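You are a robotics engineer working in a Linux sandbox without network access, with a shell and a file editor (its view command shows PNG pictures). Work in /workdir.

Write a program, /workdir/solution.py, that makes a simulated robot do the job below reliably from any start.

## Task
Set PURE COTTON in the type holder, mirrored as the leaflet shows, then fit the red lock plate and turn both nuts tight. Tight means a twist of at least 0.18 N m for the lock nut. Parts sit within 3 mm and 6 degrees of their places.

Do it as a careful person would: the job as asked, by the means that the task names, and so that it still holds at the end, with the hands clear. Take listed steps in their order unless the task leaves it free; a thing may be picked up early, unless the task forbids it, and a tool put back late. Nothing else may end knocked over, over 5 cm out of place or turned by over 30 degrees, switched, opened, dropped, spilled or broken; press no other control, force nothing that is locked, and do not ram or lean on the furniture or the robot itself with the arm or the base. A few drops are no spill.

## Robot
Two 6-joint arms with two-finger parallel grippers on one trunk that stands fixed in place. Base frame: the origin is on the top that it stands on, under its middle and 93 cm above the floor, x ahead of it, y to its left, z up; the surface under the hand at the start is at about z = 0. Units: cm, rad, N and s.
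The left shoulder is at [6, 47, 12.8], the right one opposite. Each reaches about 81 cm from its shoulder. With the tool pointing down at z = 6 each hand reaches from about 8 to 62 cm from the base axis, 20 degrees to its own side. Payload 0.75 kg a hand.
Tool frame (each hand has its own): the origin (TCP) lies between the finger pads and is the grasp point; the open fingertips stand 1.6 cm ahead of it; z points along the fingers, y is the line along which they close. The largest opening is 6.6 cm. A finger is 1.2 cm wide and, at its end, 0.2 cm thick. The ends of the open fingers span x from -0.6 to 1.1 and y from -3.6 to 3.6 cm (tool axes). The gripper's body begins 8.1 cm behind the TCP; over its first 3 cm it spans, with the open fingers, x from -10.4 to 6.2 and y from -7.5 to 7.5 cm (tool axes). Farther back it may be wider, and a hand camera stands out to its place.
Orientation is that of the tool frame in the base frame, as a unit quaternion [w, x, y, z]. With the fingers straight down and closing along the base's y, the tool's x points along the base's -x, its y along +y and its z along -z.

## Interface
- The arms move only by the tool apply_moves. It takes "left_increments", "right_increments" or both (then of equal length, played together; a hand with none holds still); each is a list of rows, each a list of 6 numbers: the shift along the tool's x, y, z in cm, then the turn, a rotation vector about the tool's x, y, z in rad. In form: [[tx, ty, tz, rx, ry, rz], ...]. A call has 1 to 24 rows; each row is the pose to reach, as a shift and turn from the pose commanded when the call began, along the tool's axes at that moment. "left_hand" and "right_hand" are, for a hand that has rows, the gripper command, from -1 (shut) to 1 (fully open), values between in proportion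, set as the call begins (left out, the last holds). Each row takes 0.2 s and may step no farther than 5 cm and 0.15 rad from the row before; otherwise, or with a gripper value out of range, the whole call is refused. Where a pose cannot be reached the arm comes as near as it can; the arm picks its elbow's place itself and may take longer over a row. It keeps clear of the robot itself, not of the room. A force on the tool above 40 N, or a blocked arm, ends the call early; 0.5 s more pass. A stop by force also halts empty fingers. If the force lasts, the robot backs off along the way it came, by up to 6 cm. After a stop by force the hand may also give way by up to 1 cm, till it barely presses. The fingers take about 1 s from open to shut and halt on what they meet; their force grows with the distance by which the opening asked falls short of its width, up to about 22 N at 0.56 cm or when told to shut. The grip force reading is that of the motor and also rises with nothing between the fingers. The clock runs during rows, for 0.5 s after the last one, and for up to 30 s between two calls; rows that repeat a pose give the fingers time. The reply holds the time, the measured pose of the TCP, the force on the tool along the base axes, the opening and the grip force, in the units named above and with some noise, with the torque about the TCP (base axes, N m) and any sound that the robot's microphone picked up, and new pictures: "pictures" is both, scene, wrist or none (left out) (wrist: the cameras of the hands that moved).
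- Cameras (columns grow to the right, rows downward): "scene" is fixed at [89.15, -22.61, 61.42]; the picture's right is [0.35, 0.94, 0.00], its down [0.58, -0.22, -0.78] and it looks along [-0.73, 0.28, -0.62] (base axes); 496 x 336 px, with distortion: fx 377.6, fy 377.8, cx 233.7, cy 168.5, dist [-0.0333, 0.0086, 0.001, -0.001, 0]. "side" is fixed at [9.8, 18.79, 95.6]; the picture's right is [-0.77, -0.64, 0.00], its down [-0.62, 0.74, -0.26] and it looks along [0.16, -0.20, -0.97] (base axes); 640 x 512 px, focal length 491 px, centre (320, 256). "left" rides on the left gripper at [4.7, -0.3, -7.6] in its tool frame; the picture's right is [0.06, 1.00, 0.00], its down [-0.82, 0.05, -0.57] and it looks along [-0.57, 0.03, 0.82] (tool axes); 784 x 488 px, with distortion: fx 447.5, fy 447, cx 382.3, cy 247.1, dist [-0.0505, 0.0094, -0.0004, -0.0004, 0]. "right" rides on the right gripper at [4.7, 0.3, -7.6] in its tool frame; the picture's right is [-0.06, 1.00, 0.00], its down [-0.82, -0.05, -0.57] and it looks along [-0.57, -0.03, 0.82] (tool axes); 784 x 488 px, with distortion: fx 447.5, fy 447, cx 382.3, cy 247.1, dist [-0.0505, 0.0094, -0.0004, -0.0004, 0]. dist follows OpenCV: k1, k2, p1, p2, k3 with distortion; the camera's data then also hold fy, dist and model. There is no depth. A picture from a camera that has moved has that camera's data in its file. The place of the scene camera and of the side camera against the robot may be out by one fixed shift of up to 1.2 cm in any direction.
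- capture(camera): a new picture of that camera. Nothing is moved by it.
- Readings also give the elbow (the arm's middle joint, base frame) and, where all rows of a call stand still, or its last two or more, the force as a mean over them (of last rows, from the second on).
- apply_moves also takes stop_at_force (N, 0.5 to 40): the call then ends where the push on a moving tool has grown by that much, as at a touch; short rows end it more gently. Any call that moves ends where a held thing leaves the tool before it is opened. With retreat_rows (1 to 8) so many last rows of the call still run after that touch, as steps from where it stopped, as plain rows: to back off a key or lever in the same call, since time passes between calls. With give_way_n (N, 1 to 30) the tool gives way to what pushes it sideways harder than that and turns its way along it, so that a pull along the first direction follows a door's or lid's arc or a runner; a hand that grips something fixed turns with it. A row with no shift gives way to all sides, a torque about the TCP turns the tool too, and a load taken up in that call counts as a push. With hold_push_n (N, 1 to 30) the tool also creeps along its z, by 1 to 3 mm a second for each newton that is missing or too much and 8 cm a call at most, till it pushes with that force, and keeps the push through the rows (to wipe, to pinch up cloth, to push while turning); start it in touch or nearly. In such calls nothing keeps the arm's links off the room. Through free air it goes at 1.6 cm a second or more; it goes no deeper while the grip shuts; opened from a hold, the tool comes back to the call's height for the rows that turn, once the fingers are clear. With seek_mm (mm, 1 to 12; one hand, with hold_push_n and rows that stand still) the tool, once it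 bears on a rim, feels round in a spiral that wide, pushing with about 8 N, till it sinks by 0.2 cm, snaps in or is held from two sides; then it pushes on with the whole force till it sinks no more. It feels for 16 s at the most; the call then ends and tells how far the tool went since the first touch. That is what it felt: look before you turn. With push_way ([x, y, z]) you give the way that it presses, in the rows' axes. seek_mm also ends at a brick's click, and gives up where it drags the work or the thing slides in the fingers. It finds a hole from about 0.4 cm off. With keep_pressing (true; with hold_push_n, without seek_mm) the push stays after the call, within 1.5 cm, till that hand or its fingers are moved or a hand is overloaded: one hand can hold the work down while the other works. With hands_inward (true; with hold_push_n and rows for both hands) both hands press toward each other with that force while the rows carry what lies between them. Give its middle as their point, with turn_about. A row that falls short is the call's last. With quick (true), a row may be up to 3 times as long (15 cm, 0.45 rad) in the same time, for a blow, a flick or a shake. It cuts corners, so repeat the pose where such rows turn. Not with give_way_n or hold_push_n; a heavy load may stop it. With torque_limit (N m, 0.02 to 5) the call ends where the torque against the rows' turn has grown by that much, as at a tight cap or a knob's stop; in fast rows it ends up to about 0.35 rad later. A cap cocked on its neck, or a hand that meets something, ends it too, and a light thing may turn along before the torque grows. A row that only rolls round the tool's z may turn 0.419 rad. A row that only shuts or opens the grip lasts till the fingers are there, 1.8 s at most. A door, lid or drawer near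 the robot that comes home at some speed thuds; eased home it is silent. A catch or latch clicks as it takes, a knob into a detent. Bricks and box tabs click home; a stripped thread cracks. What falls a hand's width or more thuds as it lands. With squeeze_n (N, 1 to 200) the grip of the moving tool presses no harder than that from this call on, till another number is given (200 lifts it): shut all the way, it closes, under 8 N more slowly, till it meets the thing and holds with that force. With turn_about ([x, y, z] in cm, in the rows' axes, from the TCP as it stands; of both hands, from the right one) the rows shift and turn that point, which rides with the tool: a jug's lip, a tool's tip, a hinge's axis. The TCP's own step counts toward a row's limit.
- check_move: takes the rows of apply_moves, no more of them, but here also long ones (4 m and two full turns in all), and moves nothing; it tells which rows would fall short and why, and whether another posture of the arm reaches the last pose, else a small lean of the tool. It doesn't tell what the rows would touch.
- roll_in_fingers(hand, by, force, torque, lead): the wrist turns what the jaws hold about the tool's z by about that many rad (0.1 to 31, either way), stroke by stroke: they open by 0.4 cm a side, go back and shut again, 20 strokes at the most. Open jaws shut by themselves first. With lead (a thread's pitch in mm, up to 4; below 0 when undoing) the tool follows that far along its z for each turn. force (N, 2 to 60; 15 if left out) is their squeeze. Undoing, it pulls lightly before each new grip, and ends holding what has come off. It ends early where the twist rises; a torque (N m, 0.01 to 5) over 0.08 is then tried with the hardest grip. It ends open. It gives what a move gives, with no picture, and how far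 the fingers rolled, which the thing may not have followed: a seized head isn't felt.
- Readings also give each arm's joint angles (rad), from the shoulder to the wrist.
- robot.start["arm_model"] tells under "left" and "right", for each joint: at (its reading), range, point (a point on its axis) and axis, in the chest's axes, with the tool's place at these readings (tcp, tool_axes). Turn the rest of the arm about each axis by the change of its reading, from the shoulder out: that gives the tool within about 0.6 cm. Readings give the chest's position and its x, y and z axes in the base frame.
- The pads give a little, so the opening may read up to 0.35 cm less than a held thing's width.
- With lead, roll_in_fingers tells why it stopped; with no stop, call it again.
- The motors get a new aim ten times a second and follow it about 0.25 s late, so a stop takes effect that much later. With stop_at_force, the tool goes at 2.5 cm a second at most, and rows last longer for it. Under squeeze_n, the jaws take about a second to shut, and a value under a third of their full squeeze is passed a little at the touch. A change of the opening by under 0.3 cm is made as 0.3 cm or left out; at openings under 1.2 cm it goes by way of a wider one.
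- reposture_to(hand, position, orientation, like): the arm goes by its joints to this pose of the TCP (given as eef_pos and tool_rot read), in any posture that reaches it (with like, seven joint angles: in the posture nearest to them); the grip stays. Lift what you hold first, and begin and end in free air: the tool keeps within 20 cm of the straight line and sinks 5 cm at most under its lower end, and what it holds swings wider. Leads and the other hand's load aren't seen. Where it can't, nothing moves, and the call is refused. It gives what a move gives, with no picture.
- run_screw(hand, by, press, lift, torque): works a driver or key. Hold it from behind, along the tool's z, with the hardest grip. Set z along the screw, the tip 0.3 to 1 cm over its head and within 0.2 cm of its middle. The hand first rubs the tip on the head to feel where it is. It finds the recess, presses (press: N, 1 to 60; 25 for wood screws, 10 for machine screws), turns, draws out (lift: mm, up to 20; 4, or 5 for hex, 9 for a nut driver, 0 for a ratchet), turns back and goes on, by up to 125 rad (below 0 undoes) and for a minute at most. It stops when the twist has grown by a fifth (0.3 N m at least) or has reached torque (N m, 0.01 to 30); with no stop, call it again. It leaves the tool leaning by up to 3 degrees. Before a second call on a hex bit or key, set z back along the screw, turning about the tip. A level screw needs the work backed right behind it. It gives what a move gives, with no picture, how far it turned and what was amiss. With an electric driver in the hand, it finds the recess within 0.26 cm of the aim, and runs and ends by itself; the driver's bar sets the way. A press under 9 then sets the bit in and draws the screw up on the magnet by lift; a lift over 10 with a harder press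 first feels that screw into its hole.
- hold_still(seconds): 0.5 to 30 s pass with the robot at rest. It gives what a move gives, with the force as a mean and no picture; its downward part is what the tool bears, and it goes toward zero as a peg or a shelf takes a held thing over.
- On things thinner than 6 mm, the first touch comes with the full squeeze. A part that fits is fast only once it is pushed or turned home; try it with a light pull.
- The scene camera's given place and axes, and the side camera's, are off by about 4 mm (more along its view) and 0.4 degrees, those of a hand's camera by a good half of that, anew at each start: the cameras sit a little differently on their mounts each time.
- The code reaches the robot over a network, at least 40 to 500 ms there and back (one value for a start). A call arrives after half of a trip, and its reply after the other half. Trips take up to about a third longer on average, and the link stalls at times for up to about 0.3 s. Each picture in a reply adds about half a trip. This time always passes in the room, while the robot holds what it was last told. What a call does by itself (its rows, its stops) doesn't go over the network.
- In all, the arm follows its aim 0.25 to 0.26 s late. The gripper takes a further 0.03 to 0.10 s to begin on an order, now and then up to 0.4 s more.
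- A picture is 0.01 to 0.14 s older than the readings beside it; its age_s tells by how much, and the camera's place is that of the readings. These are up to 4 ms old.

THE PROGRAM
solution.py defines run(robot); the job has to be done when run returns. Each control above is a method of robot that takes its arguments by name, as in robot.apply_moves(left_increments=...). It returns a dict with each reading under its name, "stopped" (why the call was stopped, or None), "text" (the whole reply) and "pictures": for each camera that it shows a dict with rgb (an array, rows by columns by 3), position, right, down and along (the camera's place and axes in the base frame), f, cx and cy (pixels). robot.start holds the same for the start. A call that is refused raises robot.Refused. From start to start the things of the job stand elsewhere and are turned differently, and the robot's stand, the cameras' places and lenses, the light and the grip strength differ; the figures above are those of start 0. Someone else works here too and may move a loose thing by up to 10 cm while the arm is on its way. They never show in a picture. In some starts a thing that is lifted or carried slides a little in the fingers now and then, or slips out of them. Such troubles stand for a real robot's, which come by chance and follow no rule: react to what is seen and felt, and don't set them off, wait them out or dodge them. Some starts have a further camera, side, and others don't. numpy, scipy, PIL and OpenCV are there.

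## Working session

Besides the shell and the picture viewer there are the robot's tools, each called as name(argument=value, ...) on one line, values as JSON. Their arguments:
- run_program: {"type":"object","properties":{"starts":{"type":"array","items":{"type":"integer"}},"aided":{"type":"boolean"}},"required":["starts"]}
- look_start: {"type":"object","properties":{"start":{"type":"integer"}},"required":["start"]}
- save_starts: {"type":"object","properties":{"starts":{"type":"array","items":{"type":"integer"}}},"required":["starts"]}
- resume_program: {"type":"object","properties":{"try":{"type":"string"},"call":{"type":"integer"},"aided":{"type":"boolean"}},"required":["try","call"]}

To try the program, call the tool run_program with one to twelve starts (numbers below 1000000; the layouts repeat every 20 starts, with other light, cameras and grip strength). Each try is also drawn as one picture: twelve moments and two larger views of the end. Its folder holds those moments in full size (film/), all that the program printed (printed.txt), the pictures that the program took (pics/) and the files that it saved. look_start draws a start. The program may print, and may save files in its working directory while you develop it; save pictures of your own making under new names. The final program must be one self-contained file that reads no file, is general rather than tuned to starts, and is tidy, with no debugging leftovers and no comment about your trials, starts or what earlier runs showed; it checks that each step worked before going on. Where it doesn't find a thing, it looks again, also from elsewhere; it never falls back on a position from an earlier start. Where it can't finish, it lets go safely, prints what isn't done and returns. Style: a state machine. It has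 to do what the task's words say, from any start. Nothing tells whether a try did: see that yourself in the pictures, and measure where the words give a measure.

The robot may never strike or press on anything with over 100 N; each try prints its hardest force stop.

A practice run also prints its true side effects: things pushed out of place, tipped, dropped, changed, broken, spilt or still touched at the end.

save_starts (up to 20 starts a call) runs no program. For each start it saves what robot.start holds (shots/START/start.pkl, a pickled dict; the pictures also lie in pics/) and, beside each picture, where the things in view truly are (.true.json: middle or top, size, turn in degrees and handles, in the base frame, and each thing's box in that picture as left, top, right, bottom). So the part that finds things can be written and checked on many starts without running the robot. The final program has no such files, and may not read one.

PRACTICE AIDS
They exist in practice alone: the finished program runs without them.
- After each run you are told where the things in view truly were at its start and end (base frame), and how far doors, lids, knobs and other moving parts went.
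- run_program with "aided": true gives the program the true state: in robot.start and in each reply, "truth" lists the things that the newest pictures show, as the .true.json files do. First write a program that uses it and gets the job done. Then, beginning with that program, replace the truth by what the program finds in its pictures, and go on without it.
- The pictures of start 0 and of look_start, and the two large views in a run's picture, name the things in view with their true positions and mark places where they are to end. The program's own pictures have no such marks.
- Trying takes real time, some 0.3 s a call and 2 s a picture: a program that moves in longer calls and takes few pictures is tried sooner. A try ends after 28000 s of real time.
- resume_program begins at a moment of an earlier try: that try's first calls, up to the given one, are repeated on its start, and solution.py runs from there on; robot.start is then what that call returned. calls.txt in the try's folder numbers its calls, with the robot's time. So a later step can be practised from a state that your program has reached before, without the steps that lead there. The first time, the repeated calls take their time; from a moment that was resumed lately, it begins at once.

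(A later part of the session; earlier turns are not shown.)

```bash
cd /workdir && cat src/e_arm.py src/f_bench.py
```

```text
# ---------------------------------------------------------------- the arms

def turns(axis, angles):
    """Rotations about one of the coordinate axes, for an array of angles."""
    angles = np.asarray(angles, float)
    out = np.zeros(angles.shape + (3, 3))
    i, j = (axis + 1) % 3, (axis + 2) % 3
    out[..., axis, axis] = 1
    out[..., i, i] = out[..., j, j] = np.cos(angles)
    out[..., j, i] = np.sin(angles)
    out[..., i, j] = -out[..., j, i]
    return out


class Kinematics:
    """Closed-form kinematics of one arm; the left arm is the mirror image of the right."""
    JOINTS = [0, 1, 3, 4, 5, 6]
    TOOL_AXES = np.array([[0, 0, 1.], [0, 1, 0], [-1, 0, 0]])

    def __init__(self, side, start):
        model = start['arm_model'][side]
        points = np.array(model['point'])
        self.mirror = np.diag([1, -1 if side == 'left' else 1, 1, 1.])
        self.shoulder = points[1] + start['chest position']
        upper = points[3] - points[1]
        self.upper, self.fore, self.hand = norm(upper), norm(points[5] - points[3]), norm(model['tcp'] - points[5])
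        reach = turns(2, model['at'][0]).T @ self.mirror[:3, :3] @ upper
        self.crank = np.arctan2(reach[0], reach[2]) - model['at'][1]
        self.limits = np.array(model['range'])[self.JOINTS]

    def forward(self, q):
        q = np.moveaxis(q, -1, 0)
        upper = turns(2, q[0]) @ turns(1, q[1] + self.crank)
        fore = turns(2, q[0]) @ turns(1, q[1] + q[2] - np.pi / 2)
        tool = fore @ turns(0, q[3]) @ turns(1, q[4]) @ turns(0, q[5]) @ self.TOOL_AXES
        place = upper[..., 2] * self.upper + fore[..., 0] * self.fore + tool[..., 2] * self.hand
        return shift(*self.shoulder) @ self.mirror @ pose(tool, place) @ self.mirror

    def inverse(self, T):
        """Joint angles for one pose or an array of poses, and by how much the arm is short of stretched."""
        T = self.mirror @ shift(*-self.shoulder) @ T @ self.mirror
        wrist = T[..., :3, 3] - self.hand * T[..., :3, 2]
        swing, distance = np.arctan2(wrist[..., 1], wrist[..., 0]), norm(wrist)
        bend = np.arccos(np.clip((distance ** 2 - self.upper ** 2 - self.fore ** 2) / (2 * self.upper * self.fore), -1, 1))
        lift = (np.arctan2(norm(wrist[..., :2]), wrist[..., 2]) - self.crank
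                - np.arctan2(self.fore * np.sin(bend), self.upper + self.fore * np.cos(bend)))
        fore = turns(2, swing) @ turns(1, lift + bend + self.crank - np.pi / 2)
        M = np.swapaxes(fore, -1, -2) @ T[..., :3, :3] @ self.TOOL_AXES.T
        q = np.stack([swing, lift, bend + self.crank, np.arctan2(M[..., 1, 0], -M[..., 2, 0]),
                      np.arccos(np.clip(M[..., 0, 0], -1, 1)), np.arctan2(M[..., 0, 1], M[..., 0, 2])], -1)
        return q, self.upper + self.fore - distance


class Calibration:
    """Kalman filter over each arm's joint offsets and camera mount, and the holder's place on the mat."""
    PER_ARM = np.array([0.012, 0.015, 0.02, 0.05, 0.05, 0.05, 0.25, 0.25, 0.25, 0.005, 0.005, 0.005])
    PLAY = np.array([0.08, 0.08, 0.09, 0.007, 0.007, 0.005])

    def __init__(self):
        self.mean = np.zeros(27)
        self.covariance = np.diag(np.r_[self.PER_ARM, self.PER_ARM, 3, 3, 0.2] ** 2)

    def holder(self, mean=None):
        x, y, yaw = (self.mean if mean is None else mean)[24:]
        return flat_pose(x, y, MAT_TOP, yaw)

    def put_holder(self, T, spread):
        self.mean[24:] = T[0, 3], T[1, 3], yaw_of(T)
        self.covariance[24:] = self.covariance[:, 24:] = 0
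        self.loosen_holder(spread)

    def loosen_holder(self, spread):
        self.covariance[24:, 24:] += np.diag(np.array([spread, spread, spread / 10]) ** 2)

    def linearise(self, predict):
        """A predicted pose, and how it changes (along its own axes) with the filter's state."""
        base = predict(self.mean)
        back = inv(base)
        J = np.zeros((6, len(self.mean)))
        for k in range(len(self.mean)):
            D = (back @ predict(self.mean + 1e-5 * (np.arange(len(self.mean)) == k))) / 1e-5
            J[:, k] = D[0, 3], D[1, 3], D[2, 3], D[2, 1], D[0, 2], D[1, 0]
        return base, J

    def doubt(self, predict):
        """The covariance of a predicted pose."""
        J = self.linearise(predict)[1]
        return J @ self.covariance @ J.T + np.diag(self.PLAY ** 2)

    def update(self, predict, measured, info, play, gate=40):
        """Take in a measured pose unless it is too far from the predicted one."""
        noise = np.linalg.inv(info + np.diag([0.1] * 3 + [10] * 3)) + np.diag(np.square(play))
        before = self.mean.copy()
        for _ in range(2):
            predicted, J = self.linearise(predict)
            miss = pose_to_twist(inv(predicted) @ measured) + J @ (self.mean - before)
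            total = J @ self.covariance @ J.T + noise
            if miss @ np.linalg.solve(total, miss) > gate:
                self.mean = before
                return False
            gain = self.covariance @ J.T @ np.linalg.inv(total)
            self.mean = before + gain @ miss
        self.covariance = self.covariance - gain @ total @ gain.T
        return True


class Trouble(Exception):
    """A step did not go as it should."""


class Arm:
    """One arm. Poses given to and returned by it are true ones, as far as the calibration knows.

    `load` is the part that it holds, with its pose in the tool frame. `sag` is how far the joints would
    rest from their commands if they had no friction.
    """
    FULL_GAP = 6.6

    def __init__(self, side, link, calibration):
        self.side, self.link, self.calibration = side, link, calibration
        self.kinematics = Kinematics(side, link.reading)
        self.first, self.hand_of = (0, -1) if side == 'left' else (12, 1)
        self.command, self.sag = self.kinematics.forward(self.angles), np.zeros(6)
        self.load = self.open_view = None
        self.calibrated, self.surveyed = False, 0

    def read(self, name):
        return self.link.reading[f'{self.side}_{name}']

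    @property
    def angles(self):
        """The joints as they are read."""
        return np.array(self.read('joint angles'))[Kinematics.JOINTS]

    @property
    def joints(self):
        """The joints as they are commanded."""
        return self.kinematics.inverse(self.command)[0]

    @property
    def rolled(self):
        """How far the last joint has turned about the tool's z."""
        return self.hand_of * self.joints[5]

    @property
    def friction(self):
        """How far friction lets each joint trail its command; the shoulder's grows with the reach."""
        return np.array([2, 0.37 * norm((self.command[:3, 3] - self.kinematics.shoulder)[:2]), 6.5, 2.5, 3.2, 2.5]) / 1000

    @property
    def offsets(self):
        return self.calibration.mean[self.first:self.first + 6]

    @property
    def gap(self):
        return self.read('finger_gap')

    @property
    def twist(self):
        """The torque that resists the tool's rolling forward."""
        return -np.dot(self.read('wrist_torque'), self.command[:3, 2])

    def mount(self, mean=None):
        mean = self.calibration.mean if mean is None else mean
        return CAMERA_MOUNT[self.side] @ twist_to_pose(mean[self.first + 6:self.first + 12])

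    def tool_model(self):
        """The tool's present true pose as a function of the calibration's state."""
        q = self.angles
        return lambda mean: self.kinematics.forward(q + mean[self.first:self.first + 6])

    @property
    def tool(self):
        return self.tool_model()(self.calibration.mean)

    @property
    def carried(self):
        return Part(self.load.kind, self.tool @ self.load.pose)

    def joints_for(self, T):
        return self.kinematics.inverse(T)[0] - self.offsets

    def can_reach(self, T, slack=1.0):
        q, left = self.kinematics.inverse(T)
        q = q - self.offsets
        low, high = self.kinematics.limits.T
        return (left > slack) & (q > low + 0.13).all(-1) & (q < high - 0.13).all(-1) & (q[..., 4] > 0.3) & (abs(q[..., 3]) < 1.7)

    def effort(self, T):
        """Roughly the seconds that it takes to get to a pose."""
        return (abs(self.joints_for(T) - self.joints) * (2.5, 2.5, 2, 1.4, 1.4, 1.4)).max(-1)

    def path(self, stations, step):
        """Commanded poses that take the joints through these stations in steps that a row can make."""
        out = []
        for a, b in zip(stations, stations[1:]):
            for count in range(1, 200):
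                poses = self.kinematics.forward(np.linspace(a, b, count + 1))
                steps = inv(poses[:-1]) @ poses[1:]
                if norm(steps[:, :3, 3]).max() <= step and norm(rotvec(steps[:, :3, :3])).max() <= 0.14:
                    break
            out += list(poses[1:])
        return out

    def play(self, poses, opening=None, **options):
        """Send commanded poses (as they would be read); returns why the arm stopped early, if it did."""
        if opening is not None:
            options[f'{self.side}_hand'] = float(np.clip(2 * opening / self.FULL_GAP - 1, -1, 1))
        stopped = None
        for first in range(0, len(poses), 24):
            batch = poses[first:first + 24]
            options[f'{self.side}_increments'] = [pose_to_twist(inv(self.command) @ T).tolist() for T in batch]
            reply = self.link.call('apply_moves', **options)
            stopped = reply['stopped'] or ('out of reach' if 'out of reach' in reply['text'] else None)
            self.command = self.kinematics.forward(self.angles) if stopped else batch[-1]
            if stopped:
                break
        if self.load and self.gap < 1.2:
            raise Trouble(f'the {self.load.kind.name} slipped out of the {self.side} hand')
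        return stopped

    def move(self, poses, **options):
        stopped = self.play(poses, **options)
        if stopped:
            raise Trouble(f'the {self.side} arm was stopped: {stopped}')

    def follow(self, start, end, up, **options):
        """Take the joints from start to end with the shoulder raised by `up`.

        The shoulder comes down last, so that friction leaves the tool a little high and never low.
        """
        shoulder, trail = np.eye(6)[1], self.friction[1] + self.sag[1]
        first, last = start - shoulder * (up + trail), end - shoulder * max(up + trail, 0.075)
        poses = self.path([self.joints, first, last], 4.) + self.path([last, end], 2.5)
        self.move(poses + poses[-1:], **options)
        self.sag[1] = self.angles[1] - end[1] + self.friction[1]

    def nudge(self, target, step=0.5, **options):
        """Go to a pose nearby.

        Each joint's command first leaps ahead by what friction will take up. In the end it comes back
        to where the joint is not strained, so that this does not creep on.
        """
        here, there, friction = self.angles, self.joints_for(target), self.friction
        self.sag = np.clip(self.sag, here - self.joints - friction, here - self.joints + friction)
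        lead = friction * np.clip((there - here) / 0.003, -1, 1) - self.sag
        poses = self.path([self.joints, here + lead], 4.) + self.path([here + lead, there + lead], step)
        self.move(poses + [poses[-1], self.kinematics.forward(there - self.sag)], **options)
        self.sag += 0.7 * (self.angles - there)

    def trim(self, by):
        """Shift the fingertips a little with the wrist alone, which has the least friction."""
        wrist, tip = apply(self.tool, [-Z * self.kinematics.hand, TIP])
        self.nudge(pose(turn_between(tip - wrist, tip + by - wrist), wrist) @ shift(*-wrist) @ self.tool)

    def lift(self, by):
        self.nudge(shift(*by) @ self.tool, 1.5)

    def roll(self, by, rate, **options):
        """Turn the last joint alone, at `rate` a row."""
        shares = np.linspace(0, 1, int(np.ceil(abs(by) / rate)) + 1)[1:]
        return self.play([self.command @ pose(rot(Z * by * share)) for share in [*shares, 1, 1]], **options)

    def grip(self, opening, rows=3):
        self.play([self.command] * rows, opening)

    def look(self):
        """A picture from the hand's camera, with its calibrated pose and the fingers masked out."""
        view = View(self.link.robot.capture(camera=self.side)['pictures'][self.side])
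        tool = self.tool_model()
        view.camera_model = lambda mean: tool(mean) @ self.mount(mean)
        view.pose = view.camera_model(self.calibration.mean)
        self.hide_fingers(view)
        return view

    def hide_fingers(self, view):
        for solid in FINGER_SOLIDS:
            for points in on_fingers(solid, self.gap):
                view.clear &= ~view.shadow(apply(view.pose @ inv(self.mount()), points), 4)

    def would_show(self, tools, points):
        """For each tool pose and each point, whether a type there would be seen well enough to be read."""
        cameras = tools @ self.mount()
        pixels = self.open_view.pixels(carry(inv(cameras), points))
        rays = cameras[:, None, :3, 3] - points
        return self.open_view.sees(pixels) & (norm(rays) < 36) & (angle_between(rays, Z) < 42 * DEG)

    def calibrate_mount(self, picture):
        """Find where the camera sits from the outline of the open fingers."""
        view = View(picture)
        fingers = Body(Shape([line for lines in on_fingers(FINGER_EDGES, self.gap) for line in lines], spacing=0.15), np.eye(4))
        view.pose = self.mount()
        self.open_view = View(picture)
        self.hide_fingers(self.open_view)
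        self.open_view.clear = cv2.distanceTransform(np.uint8(self.open_view.clear), cv2.DIST_L2, 3) > 32
        doubt = np.diag(self.calibration.PER_ARM[6:] ** 2)
        best = 0, None, None
        for offset in np.vstack([np.zeros(3), corners((-0.22,) * 3, (0.22,) * 3)]):
            mount, info = fit(view, [fingers], (20, 12, 7, 4, 2), doubt=doubt, start=view.pose @ shift(*offset))
            if fingers.score > best[0]:
                best = fingers.score, mount, info
        return best[0] > 0.7 and self.calibration.update(self.mount, best[1], best[2], [0.02, 0.02, 0.03, 0.002, 0.002, 0.002])


class Link:
    """The robot and its newest readings."""

    def __init__(self, robot):
        self.robot, self.reading = robot, robot.start

    def call(self, name, **arguments):
        self.reading = getattr(self.robot, name)(**arguments)
        return self.reading


# ---------------------------------------------------------------- what lies where

class Place:
    """Where a part belongs, in the holder's frame, and the places that have to be filled before it.

    The part begins to be guided `entry` above its `spot` and is let go `depth` above it. `play` is how it
    may sit there, `tolerance` how far off it may be seen to be (shift and turn).
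    """

    def __init__(self, kind, spot, after, entry, depth, play, tolerance):
        self.kind, self.spot, self.after, self.entry, self.depth = kind, spot, list(after), entry, depth
        self.play, self.tolerance = np.array(play), np.array(tolerance)
        self.filled = self.tight = False


def list_places():
    types = []
    for names, side in ROWS:
        x, row = WALL_X, []
        for kind in map(TYPES.get, names):
            row.append(Place(kind, shift(x + kind.size[0] / 2, side * ROW_Y, FLOOR), row, RAIL - FLOOR, 0.05,
                             (0.06, 0.04, 0.02, 0.003, 0.003, 0.025), (0.3, 0.2, 0.3, 0.1, 0.1, 0.1)))
            x += kind.size[0]
        types += row
    plate = Place(PLATE, shift(STUD_X - PLATE_HOLE_X, 0, FLOOR), types, STUD_TOP - FLOOR, 1.2,
                  (0.04, 0.04, 0.02, 0.003, 0.003, 0.01), (0.3, 0.3, 0.25, 0.06, 0.08, 0.08))
    top = FLOOR + PLATE.size[2]
    nuts = [Place(NUT, shift(STUD_X, side * STUD_Y, top), [plate], STUD_TOP - top, 0.7,
                  (0.04, 0.04, 0.3, 0.01, 0.01, 0), (0.3, 0.3, 1., 0.15, 0.15, 7)) for side in (1, -1)]
    return types + [plate] + nuts


class Terrain:
    """Heights of everything on the table, for keeping the hand clear of it."""
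    CELL, LOW, COUNT = 0.25, np.array([-20., -70.]), np.array([440, 560])

    def __init__(self, mat, solids):
        spots = np.stack(np.meshgrid(*(low + self.CELL * np.arange(count) for low, count in zip(self.LOW, self.COUNT)), [0.]), -1)[:, :, 0]
        x, y, _ = np.moveaxis(apply(inv(mat), spots), -1, 0)
        far, left, right = x - MAT_SIZE[0] / 2, y - MAT_SIZE[1] / 2, -y - MAT_SIZE[1] / 2
        self.height = np.float32(np.maximum.reduce([
            MAT_TOP * (beyond_mat(mat, spots) < 0),
            np.clip(2 * (far - 3.6), 0, 40),                    # the leaflet
            10.5 * (left > 2.2) * (far > -11),                  # the stack of paper
            3.6 * (right > 4.8), 6.6 * (right > 6.4),           # the tools beside the mat
            6 * (norm(spots) < 5), 99 * (norm(spots) < 2.5)]))  # the robot's trunk
        for points in solids:
            mask = np.zeros(self.height.shape, np.uint8)
            cv2.fillConvexPoly(mask, cv2.convexHull(np.int32(np.round((points[:, :2] - self.LOW) / self.CELL * 16))), 1, cv2.LINE_8, 4)
            np.maximum(self.height, mask * np.float32(points[:, 2].max()), out=self.height)
        self._widened = {}

    def over(self, points, margin):
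        """How high points are over the highest thing within a margin of them."""
        if margin not in self._widened:
            size = 2 * int(margin / self.CELL) + 1
            self._widened[margin] = cv2.dilate(self.height, cv2.getStructuringElement(cv2.MORPH_ELLIPSE, (size, size)))
        at = np.clip(np.round((points[..., :2] - self.LOW) / self.CELL), 0, self.COUNT - 1).astype(int)
        return points[..., 2] - self._widened[margin][at[..., 1], at[..., 0]]

    def hand_fits(self, tools, gaps, fingers=FINGER_POINTS):
        """Whether the hand has room at these poses, to work between things."""
        fingers = np.vstack([points for gap in gaps for points in on_fingers(fingers, gap)])
        return (self.over(carry(tools, BODY_POINTS), 1).min(-1) > 0.8) & (self.over(carry(tools, fingers), 0.25).min(-1) > 0.1)

    def headroom(self, tools, gap, load=None):
        """How high the hand and its load pass over things."""
        points = np.vstack([BODY_POINTS, *on_fingers(FINGER_POINTS, gap)] + ([load.hull] if load else []))
        return self.over(carry(tools, points), 1.5).min(-1)


class Bench:
    """The mat, the holder with its places, and the loose parts."""

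    def __init__(self, mat, calibration):
        self.mat, self.calibration = mat, calibration
        self.places, self.parts, self.foreign = list_places(), [], []
        self.holder_known = False

    @property
    def holder(self):
        return self.calibration.holder()

    def set_parts(self, holder=None):
        holder = self.holder if holder is None else holder
        return [Part(place.kind, holder @ place.spot) for place in self.places if place.filled]

    def open_places(self):
        return [place for place in self.places if not place.filled and all(other.filled for other in place.after)]

    def unfill(self, place, part):
        """Count a place's part, and those that come after it, as loose parts that lie on the holder."""
        for other in self.places:
            if other.filled and place in other.after and other.kind is not NUT:
                other.filled = False
                self.add(Part(other.kind, self.holder @ other.spot))
        place.filled = False
        self.add(part)

    def on_holder(self, part):
        return box_distance(apply(inv(self.holder), part.centre)[:2], -HOLDER_SIZE / 2, HOLDER_SIZE / 2) < 0.6

    def outward(self, point):
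        """The direction in which a point lies from the mat, or from its middle if it is well on it."""
        own = apply(inv(self.mat), point)[:2]
        beyond = own - np.clip(own, 2 - MAT_SIZE / 2, MAT_SIZE / 2 - 2)
        return self.mat[:3, :2] @ unit(beyond if beyond.any() else own)

    def add(self, part):
        """Take in a part in the stead of whatever was thought to lie there; any good picture overrules it."""
        part.distance = np.inf
        part.sure &= part.kind.fitting > 0 or tilt_of(part.pose) > 0.2 or beyond_mat(self.mat, part.centre) > 0
        self.parts = [other for other in self.parts if norm(other.centre - part.centre) > 1.3] + [part]

    def doubt(self, part):
        part.kind, part.sure = PLATE if part.kind is PLATE else BLOCK, False

    def forget(self):
        """Let new pictures overrule all that is known of the loose parts."""
        self.parts, self.foreign = [part for part in self.parts if part.sure], []
        for part in self.parts:
            part.distance = np.inf

    def terrain(self, without=None):
        solids = [part.hull for part in self.parts + self.foreign + self.set_parts() if part is not without]
        if self.holder_known:
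            studs = [((STUD_X - 0.4, y - 0.4, 0), (STUD_X + 0.4, y + 0.4, STUD_TOP)) for y in (STUD_Y, -STUD_Y)]
            solids += [apply(self.holder, corners(*box)) for box in HOLDER.boxes + studs]
        return Terrain(self.mat, solids)

    def observe(self, view):
        """Bring the list of loose parts up to date with a picture."""
        known = self.set_parts()
        seen = find_parts(view, self.mat, known)
        free = uncovered(view, known) & view.clear
        for part in seen:
            if self.on_holder(part):
                self.doubt(part)

        def same(old, new):
            return apart(view, old, new) < 1.7

        seen = [new for new in seen if new.sure or not any(same(old, new) for old in self.foreign)]
        for old in list(self.parts):
            matches = [new for new in seen if same(old, new)]
            if any(new.sure > old.sure or (new.sure == old.sure and new.distance < old.distance + 2) for new in matches):
                self.parts.remove(old)
            elif matches:
                seen = [new for new in seen if new not in matches]
            elif view.sees(view.project(old.hull)).all():
                shadow = view.shadow(old.hull)
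                if free[shadow].all() and (view.brass | view.red)[shadow].mean() < 0.1:
                    self.parts.remove(old)
        self.parts += seen

    def confirm(self, view, expected):
        """The part that was expected, with its pose as a close picture has it; None if it isn't there."""
        part = min(self.parts, key=lambda part: norm(part.centre - expected.centre), default=None)
        if part is None or part.kind is not expected.kind or not part.sure or norm(part.centre - expected.centre) > 2:
            return None
        up = abs(part.pose[2, :3])
        spread = np.r_[0.4 - 0.2 * up, 0.01 + 0.1 * up * (part.kind is not NUT) + 0.05 * (up.max() < 0.99)]
        cover = [Body(HOLDER, self.holder)] + [Body(other.kind.shape, other.pose) for other in self.parts + self.set_parts() if other is not part]
        body = searched(view, part, spread, 24, cover)
        if body.score < 0.45:
            self.doubt(part)
            return None
        part.pose = body.pose
        return part
```

```bash
cd /workdir && cat src/g_plan.py src/h_skills.py
```

```text
# ---------------------------------------------------------------- choosing grips and viewpoints

DOWN = np.diag([-1., 1, -1])
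ATTITUDES = np.array([rot(Z * yaw) @ DOWN @ rot(Y * pitch) @ rot(X * lean)
                      for yaw, pitch, lean in grid(range(0, 360, 15), range(-24, 49, 12), range(-30, 31, 15)) * DEG])
APPROACH = shift(0, 0, -5)

# `tool` is the hand's pose in the part's frame before it shuts, `hold` the part's in the hand's afterward.
Grip = collections.namedtuple('Grip', 'arm part tool hold opening fitting cost')
# `spot` is where the part is let go: in the holder's frame if it goes to a `place`, else in the base frame.
Plan = collections.namedtuple('Plan', 'grip place spot cost')


def viewpoints(arm, terrain, targets, distance):
    """Tool poses in which the camera has one of the targets in free sight, and its lines of sight."""
    mount = arm.mount()
    ray = mount[:3, :3] @ unit(np.array([0, -0.37 if arm.load else -0.14, 1]))
    tools = pose(ATTITUDES, np.reshape(targets, (-1, 1, 3)) - ATTITUDES @ (mount[:3, 3] + ray * distance)).reshape(-1, 4, 4)
    tools = tools[arm.can_reach(tools)]
    sight = carry(tools, mount[:3, 3] + np.outer(np.linspace(0, distance - 5, 8), ray))
    tools = tools[(terrain.headroom(tools, arm.FULL_GAP, arm.load) > 2.5) & (terrain.over(sight, 0).min(-1) > 0)]
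    return tools, tools[:, :3, :3] @ ray


def grips_of(bench, arms, part):
    """All ways to take hold of a part that are in reach and leave the hand room."""
    terrain, kind, grips = bench.terrain(without=part), part.kind, []
    depth = kind.depth if part.upright else max(kind.depth, 0.3 * (kind is not PLATE))
    for (k, axis), sign in itertools.product(enumerate(kind.closings), (1, -1)):
        y = part.pose[:3, :3] @ axis * sign
        if abs(y[2]) > 0.5:
            continue
        down, width = unit(y * y[2] - Z), np.ptp(kind.hull @ axis)
        pitch, skew = (grid(range(-40, 41, 10), [0] if kind in (NUT, PLATE) else [0, -20, 20]) * DEG).T
        z = Rotation.from_rotvec(np.outer(pitch, y)).apply(down)
        tips = part.centre + np.outer(depth - 0.53 * abs(np.sin(pitch)), down)
        square = pose(np.stack([np.cross(y, z), y + 0 * z, z], -1), tips) @ shift(*-TIP)
        tools = pose(Rotation.from_rotvec(np.outer(skew, down)).as_matrix() @ square[:, :3, :3], tips) @ shift(*-TIP)
        costs = 3 * abs(pitch) + 4 * pitch ** 2 + 15 * abs(skew)
        for arm in arms:
            left = arm.can_reach(tools) & arm.can_reach(tools @ APPROACH, 0.3)
            for room, dearer in ((2., 0), (1.1, 3)):
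                opening = min(width + room, arm.FULL_GAP)
                fits = left & terrain.hand_fits(tools, (width + 0.5, opening)) & terrain.hand_fits(tools @ shift(0, 0, -2), [opening])
                grips += [Grip(arm, part, inv(part.pose) @ tools[n], inv(square[n]) @ part.pose, opening,
                               part.upright and k < kind.fitting and not skew[n], costs[n] + dearer + 0.5 * arm.effort(tools[n]))
                          for n in np.flatnonzero(fits)]
                left &= ~fits & (skew == 0)
    return grips


def plan_fit(bench, grips, place):
    """The cheapest of these grips with which the part goes straight to its place."""
    plans = []
    for arm in {grip.arm for grip in grips if grip.fitting}:
        options = [(grip, place.spot @ turn) for grip in grips if grip.fitting and grip.arm is arm for turn in place.kind.turns]
        tools = bench.holder @ np.array([spot for _, spot in options]) @ inv(np.array([grip.hold for grip, _ in options]))
        good = arm.can_reach(tools, 1.5) & arm.can_reach(shift(0, 0, 6) @ tools, 0.2)
        good &= bench.terrain().hand_fits(tools, [3], FINGER_POINTS[FINGER_POINTS[:, 2] < -1])
        costs = np.array([grip.cost for grip, _ in options]) + 0.3 * arm.effort(tools) + 3 * (~arm.can_reach(tools, 3))
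        plans += [Plan(options[n][0], place, options[n][1], costs[n]) for n in np.flatnonzero(good)]
    return min(plans, key=lambda plan: plan.cost, default=None)


def ways_to_rest(part):
    """Attitudes for putting a part down: (as it is let go, as it comes to rest, cost).

    A part that is let go within 20 degrees of standing on a side falls onto that side.
    """
    R = part.pose[:3, :3]
    sides = [side for side in np.vstack([np.eye(3), -np.eye(3)]) if side[2] == 0]
    if part.kind is NUT:
        sides = [unit(R[2] * (1, 1, 0))]
    ups = [(Z, 0)] if R[2, 2] > -0.5 else []
    if R[2, 2] < 0.5:
        ups += [(side, 20) for side in sides if (R @ side)[2] > 0.5 or R[2, 2] <= -0.5]
    for up, cost in ups:
        turn = rotvec(turn_between(R @ up, Z))
        for short in (0, 10 * DEG, 20 * DEG):
            if not short or short < norm(turn) - 20 * DEG:
                yield rot(turn - short * unit(turn)) @ R, rot(turn) @ R, cost + 8 * short


def can_go_on(bench, arms, part):
    """Whether a part that lay so could be set, or if it lies on its side, be stood up."""
    grips = grips_of(bench, arms, part)
    if part.upright:
        return all(plan_fit(bench, grips, place) for place in [p for p in bench.places if p.kind is part.kind and not p.filled][:1])
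    return tilt_of(part.pose) < 0.2 or any(grip.tool[2, 2] < -0.55 for grip in grips)


def plan_put(bench, arms, grips, anyhow=False):
    """A grip and a free spot on the mat where the part lies better for what comes next, or just `anyhow`."""
    if not grips:
        return None
    part = grips[0].part
    terrain, kind = bench.terrain(without=part), part.kind
    radius = norm(kind.size[:2]) / 2
    spots = apply(bench.mat, grid(np.arange(-16, 16.1, 1.5), np.arange(-22.5, 23, 1.5), [MAT_TOP]))
    spots = spots[(terrain.over(spots, radius + 1.6) > -0.1) & (beyond_mat(bench.mat, spots) < -radius - 0.8)]
    nearness = 0.15 * norm(spots[:, :2] - (27, 0)) + 0.05 * norm(spots - part.centre)
    spots, nearness = spots[np.argsort(nearness)[:70]], np.sort(nearness)[:70]
    yaws = turns(2, np.arange(0, 360, 20) * DEG)
    options = [(grip.cost + cost, grip, let_go, rest) for grip in grips for let_go, rest, cost in ways_to_rest(part)
               if (let_go @ grip.hold[:3, :3].T)[2, 2] < -np.cos(46 * DEG)]
    checks = 0
    for cost, grip, let_go, rest in sorted(options, key=lambda option: option[0])[:60]:
        def lying(R):
            lowest = ((kind.hull - kind.middle) @ R.T)[:, 2].min()
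            return (pose(yaws @ R, spots[:, None] - Z * lowest) @ shift(*-kind.middle)).reshape(-1, 4, 4)

        tools = lying(let_go) @ inv(grip.hold)
        good = grip.arm.can_reach(tools, 2) & grip.arm.can_reach(shift(0, 0, 6) @ tools)
        good[good] = terrain.hand_fits(tools[good], (2.5, grip.opening))
        costs = np.repeat(nearness, len(yaws)) + 0.3 * grip.arm.effort(tools) + np.where(good, 0, np.inf)
        for _ in range(6):
            n = costs.argmin()
            if np.isinf(costs[n]) or checks > 60:
                break
            checks += 1
            there, part.pose = part.pose, lying(rest)[n]
            better = can_go_on(bench, arms, part) or anyhow and checks > 12
            part.pose = there
            if better:
                return Plan(grip, None, lying(let_go)[n], cost + costs[n])
            costs[n % len(yaws)::len(yaws)] += 5
            costs[n - n % len(yaws):][:len(yaws)] += 1


# ---------------------------------------------------------------- skills

class HolderLost(Trouble):
    """The holder is not where it was."""


Match = collections.namedtuple('Match', 'score holder info model')


class Skills:
    """Moving and looking with one arm at a time, while the other stays parked."""

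    def __init__(self, robot):
        self.link, self.calibration = Link(robot), Calibration()
        self.arms = [Arm(side, self.link, self.calibration) for side in ('right', 'left')]
        self.bench = None

    def park(self, arm):
        side = np.sign(arm.kinematics.shoulder[1])
        self.travel(pose(rot(Z * side * -20 * DEG) @ DOWN, (27, 41 * side, 22)), arm=arm)

    def use(self, arm):
        if arm is not self.arm:
            self.park(self.arm)
            self.arm = arm

    def travel(self, target, opening=None, arm=None):
        """Go to a pose over whatever is in the way, raising the shoulder as far as that takes."""
        arm = arm or self.arm
        way = np.linspace(arm.angles, arm.joints_for(target), 30)
        raises = np.outer(np.arange(0, 0.6, 0.05), (0, -1, 0, 0, 0, 0))
        tools = arm.kinematics.forward(way + raises[:, None] + arm.offsets)
        room = self.bench.terrain().headroom(tools, max(arm.gap, opening or 0), arm.load)
        needed = np.minimum(2.3, np.maximum(room[0, 0] + np.arange(30), 0) - 0.05)
        needed = np.minimum(needed, np.maximum(room[0, -1] + np.arange(30)[::-1], 0) - 0.05)
        up = raises[np.minimum((room - needed).min(1), 0).argmax()]
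        arm.follow(way[0], way[-1], -up[1], opening=opening)

    def look_at(self, point, distance, bearing, slant, arms=None, earlier=()):
        """A picture of a point, taken as nearly as can be from that bearing and slant, unlike earlier ones."""
        wanted = rot(Z * bearing) @ rot(Y * slant) @ -Z
        terrain, options = self.bench.terrain(), []
        for arm, farther in itertools.product(arms or [self.arm], (0, 6)):
            tools, rays = viewpoints(arm, terrain, point, distance + farther)
            costs = 14 * angle_between(rays, wanted) + arm.effort(tools) + 3 * angle_between(tools[:, :3, 2], -Z)
            costs += 0.5 * farther + 6 * (arm is not self.arm) + 30 * (angle_between(rays, -Z) > 58 * DEG)
            for view in earlier:
                costs += 40 * np.maximum(45 * DEG - angle_between(rays, point - view.pose[:3, 3]), 0)
            options += [(costs.min(), arm, tools[costs.argmin()])] if len(tools) else []
        if not options:
            raise Trouble('no viewpoint is in reach')
        _, arm, tool = min(options, key=lambda option: option[0])
        self.use(arm)
        self.travel(tool, opening=None if arm.load else arm.FULL_GAP)
        return arm.look()

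    def bearing_of(self, point):
        """The direction from the working arm's shoulder to a point."""
        return np.arctan2(*(point - self.arm.kinematics.shoulder)[1::-1])

    def match_holder(self, view, cover=(), by_ends=False):
        """Fit the edges of the holder and of what is set in it. Returns its pose as the picture has it.

        With `by_ends` the score is no better than that of the holder's crosswise edges.
        """
        calibration, expected = self.calibration, self.calibration.holder()

        def model(mean):
            return inv(calibration.holder(mean)) @ view.camera_model(mean)

        def bodies():
            return [Body(HOLDER, expected)] + [Body(p.kind.shape, expected @ p.spot, p.play) for p in self.bench.places if p.filled]

        doubt = calibration.doubt(model)
        spread = np.sqrt(np.diag(doubt))
        reach = int(np.clip(2.5 * np.hypot(spread[:2].max() * view.scale(expected[:3, 3]), spread[3:5].max() * view.focal[0]), 9, 66))
        rolls = np.arange(-int(70 * spread[5]), int(70 * spread[5]) + 1) * 2 * DEG
        best = Match(0, expected, None, model)
        for start in [view.pose] + camera_guesses(view, bodies(), reach, rolls, 3, cover):
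            moved = bodies()
            camera, info = fit(view, moved, (10, 7, 5, 3, 2, 2), cover, 3 * doubt, start)
            score = sum(body.score * body.count for body in moved) / max(sum(body.count for body in moved), 60)
            holder = view.pose @ inv(camera) @ expected
            if by_ends:
                ends = Body(HOLDER_ENDS, holder)
                fit(view, [ends], (2,), list(cover) + [Body(part.kind.shape, part.pose) for part in self.bench.set_parts(holder)])
                score = min(score, ends.score + 0.1)
            if score > best.score:
                best = Match(score, holder, info, model)
        return best

    def learn(self, view, match):
        """Let the calibration take in a picture of the holder, if it shows that well."""
        return match.score > 0.62 and self.calibration.update(match.model, inv(match.holder) @ view.pose, match.info, Calibration.PLAY)

    def see_holder(self, view, cover=()):
        """The holder's pose as this picture has it, which cancels the arm's errors near here."""
        self.calibration.loosen_holder(0.2)
        match = self.match_holder(view, cover)
        if match.score < 0.5:
            raise HolderLost('the holder is not where it was')
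        self.calibration.put_holder(match.holder, 0.05)
        return match.holder

    def see_load(self, view):
        """Find how the part sits between the fingers, where it may have slid or swung."""
        arm, load = self.arm, self.arm.load
        closing = abs(load.pose[1, :3])
        spread = np.r_[0.3 - 0.22 * closing, 0.02 + 0.1 * closing]
        best = None
        for swing, x, z in sorted(grid((0, -0.2, 0.2, -0.45, 0.45), (0, -0.35, 0.35), (0, -0.35, 0.4)), key=norm):
            start = pose(rot(Y * swing), TIP + (x, 0, z)) @ shift(*-TIP) @ load.pose
            body = Body(load.kind.shape, inv(arm.mount()) @ start, spread, held=True)
            fit(view, [body], (12, 7, 4, 2, 2))
            if best is None or body.score > best.score + 0.03:
                best = body
            if best.score > 0.7:
                break
        if best.score > 0.4:
            load.pose = arm.mount() @ best.pose
        return best

    def see_place(self, view, holder, place):
        """The fit of the part in a place, and how far it is off in the holder's axes (shift and turn).

        It is taken to sit as it should unless another pose fits clearly better.
        """
        cover = [Body(HOLDER, holder)] + [Body(p.kind.shape, holder @ p.spot) for p in self.bench.places if p.filled and p is not place]
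        loose = np.maximum(3 * place.play, (0.3, 0.15, 0.2, 0.05, 0.05, 0.001))
        starts = [(0, z, place.play, 0.15) for z in (0, 0.55) if z < place.tolerance[2]] + [(0, 0, loose, 0), (0, 0.55, loose, 0), (0.35, 0, loose, 0)]
        fits = [(fitted(view, place.kind, holder @ shift(x, 0, z) @ place.spot, spread, (8, 5, 3, 2), cover), favour) for x, z, spread, favour in starts]
        body, _ = max(fits, key=lambda option: option[0].score + option[1])
        seen = inv(holder) @ body.pose
        return body, np.r_[seen[:3, 3] - place.spot[:3, 3], rotvec(seen[:3, :3] @ place.spot[:3, :3].T)]

    def sight(self):
        """Look at the held part and the holder together; returns the holder's pose."""
        view = self.arm.look()
        load = self.see_load(view)
        if load.score <= 0.4:
            raise Trouble(f'the {self.arm.load.kind.name} cannot be made out between the fingers')
        return self.see_holder(view, [load])

    def steer(self, target, within, rounds=4):
        """Bring the fingertips to a pose by small steps, to `within` so much along the holder's axes.

        Returns how far off they still are.
        """
        arm, axes = self.arm, self.bench.holder[:3, :3]
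        for left in range(rounds, -1, -1):
            miss = (apply(arm.tool, TIP) - apply(target, TIP)) @ axes
            wrong, askew = abs(miss) > within, norm(rotvec(arm.tool[:3, :3].T @ target[:3, :3])) > 1.6 * DEG
            if not left or not (askew or wrong.any()):
                return miss
            if askew or wrong[2] or norm(miss * wrong) > 0.33:
                arm.nudge(target, 0.6)
            else:
                arm.trim(axes @ -(miss * wrong))

    def let_go(self, opening, back):
        """Open the fingers and draw the hand back."""
        self.arm.load = None
        self.arm.grip(opening)
        self.arm.lift(back)

    def over_nut(self, arm, foot):
        """The tool's poses, from the first to the last of the longest stroke that it can make round a nut."""
        terrain, rolls = self.bench.terrain(), np.linspace(-2.6, 2.6, 27)
        outward = unit((foot - arm.kinematics.shoulder) * (1, 1, 0))
        for lean in np.arange(0, 10, 3) * DEG:
            tool = pose(rot(np.cross(outward, Z) * lean) @ DOWN, foot) @ shift(0, 0, -TIP[2])
            tools = tool @ pose(turns(2, rolls - arm.hand_of * arm.joints_for(tool)[5]))
            good = arm.can_reach(tools) & (terrain.over(carry(tools, BODY_POINTS), 1).min(-1) > 0.8)
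            stroke = max((list(run) for free, run in itertools.groupby(range(len(rolls)), good.__getitem__) if free), key=len, default=[])
            if len(stroke) > 8:
                return lean - 0.004 * len(stroke), tools[stroke]
        return np.inf, None
```

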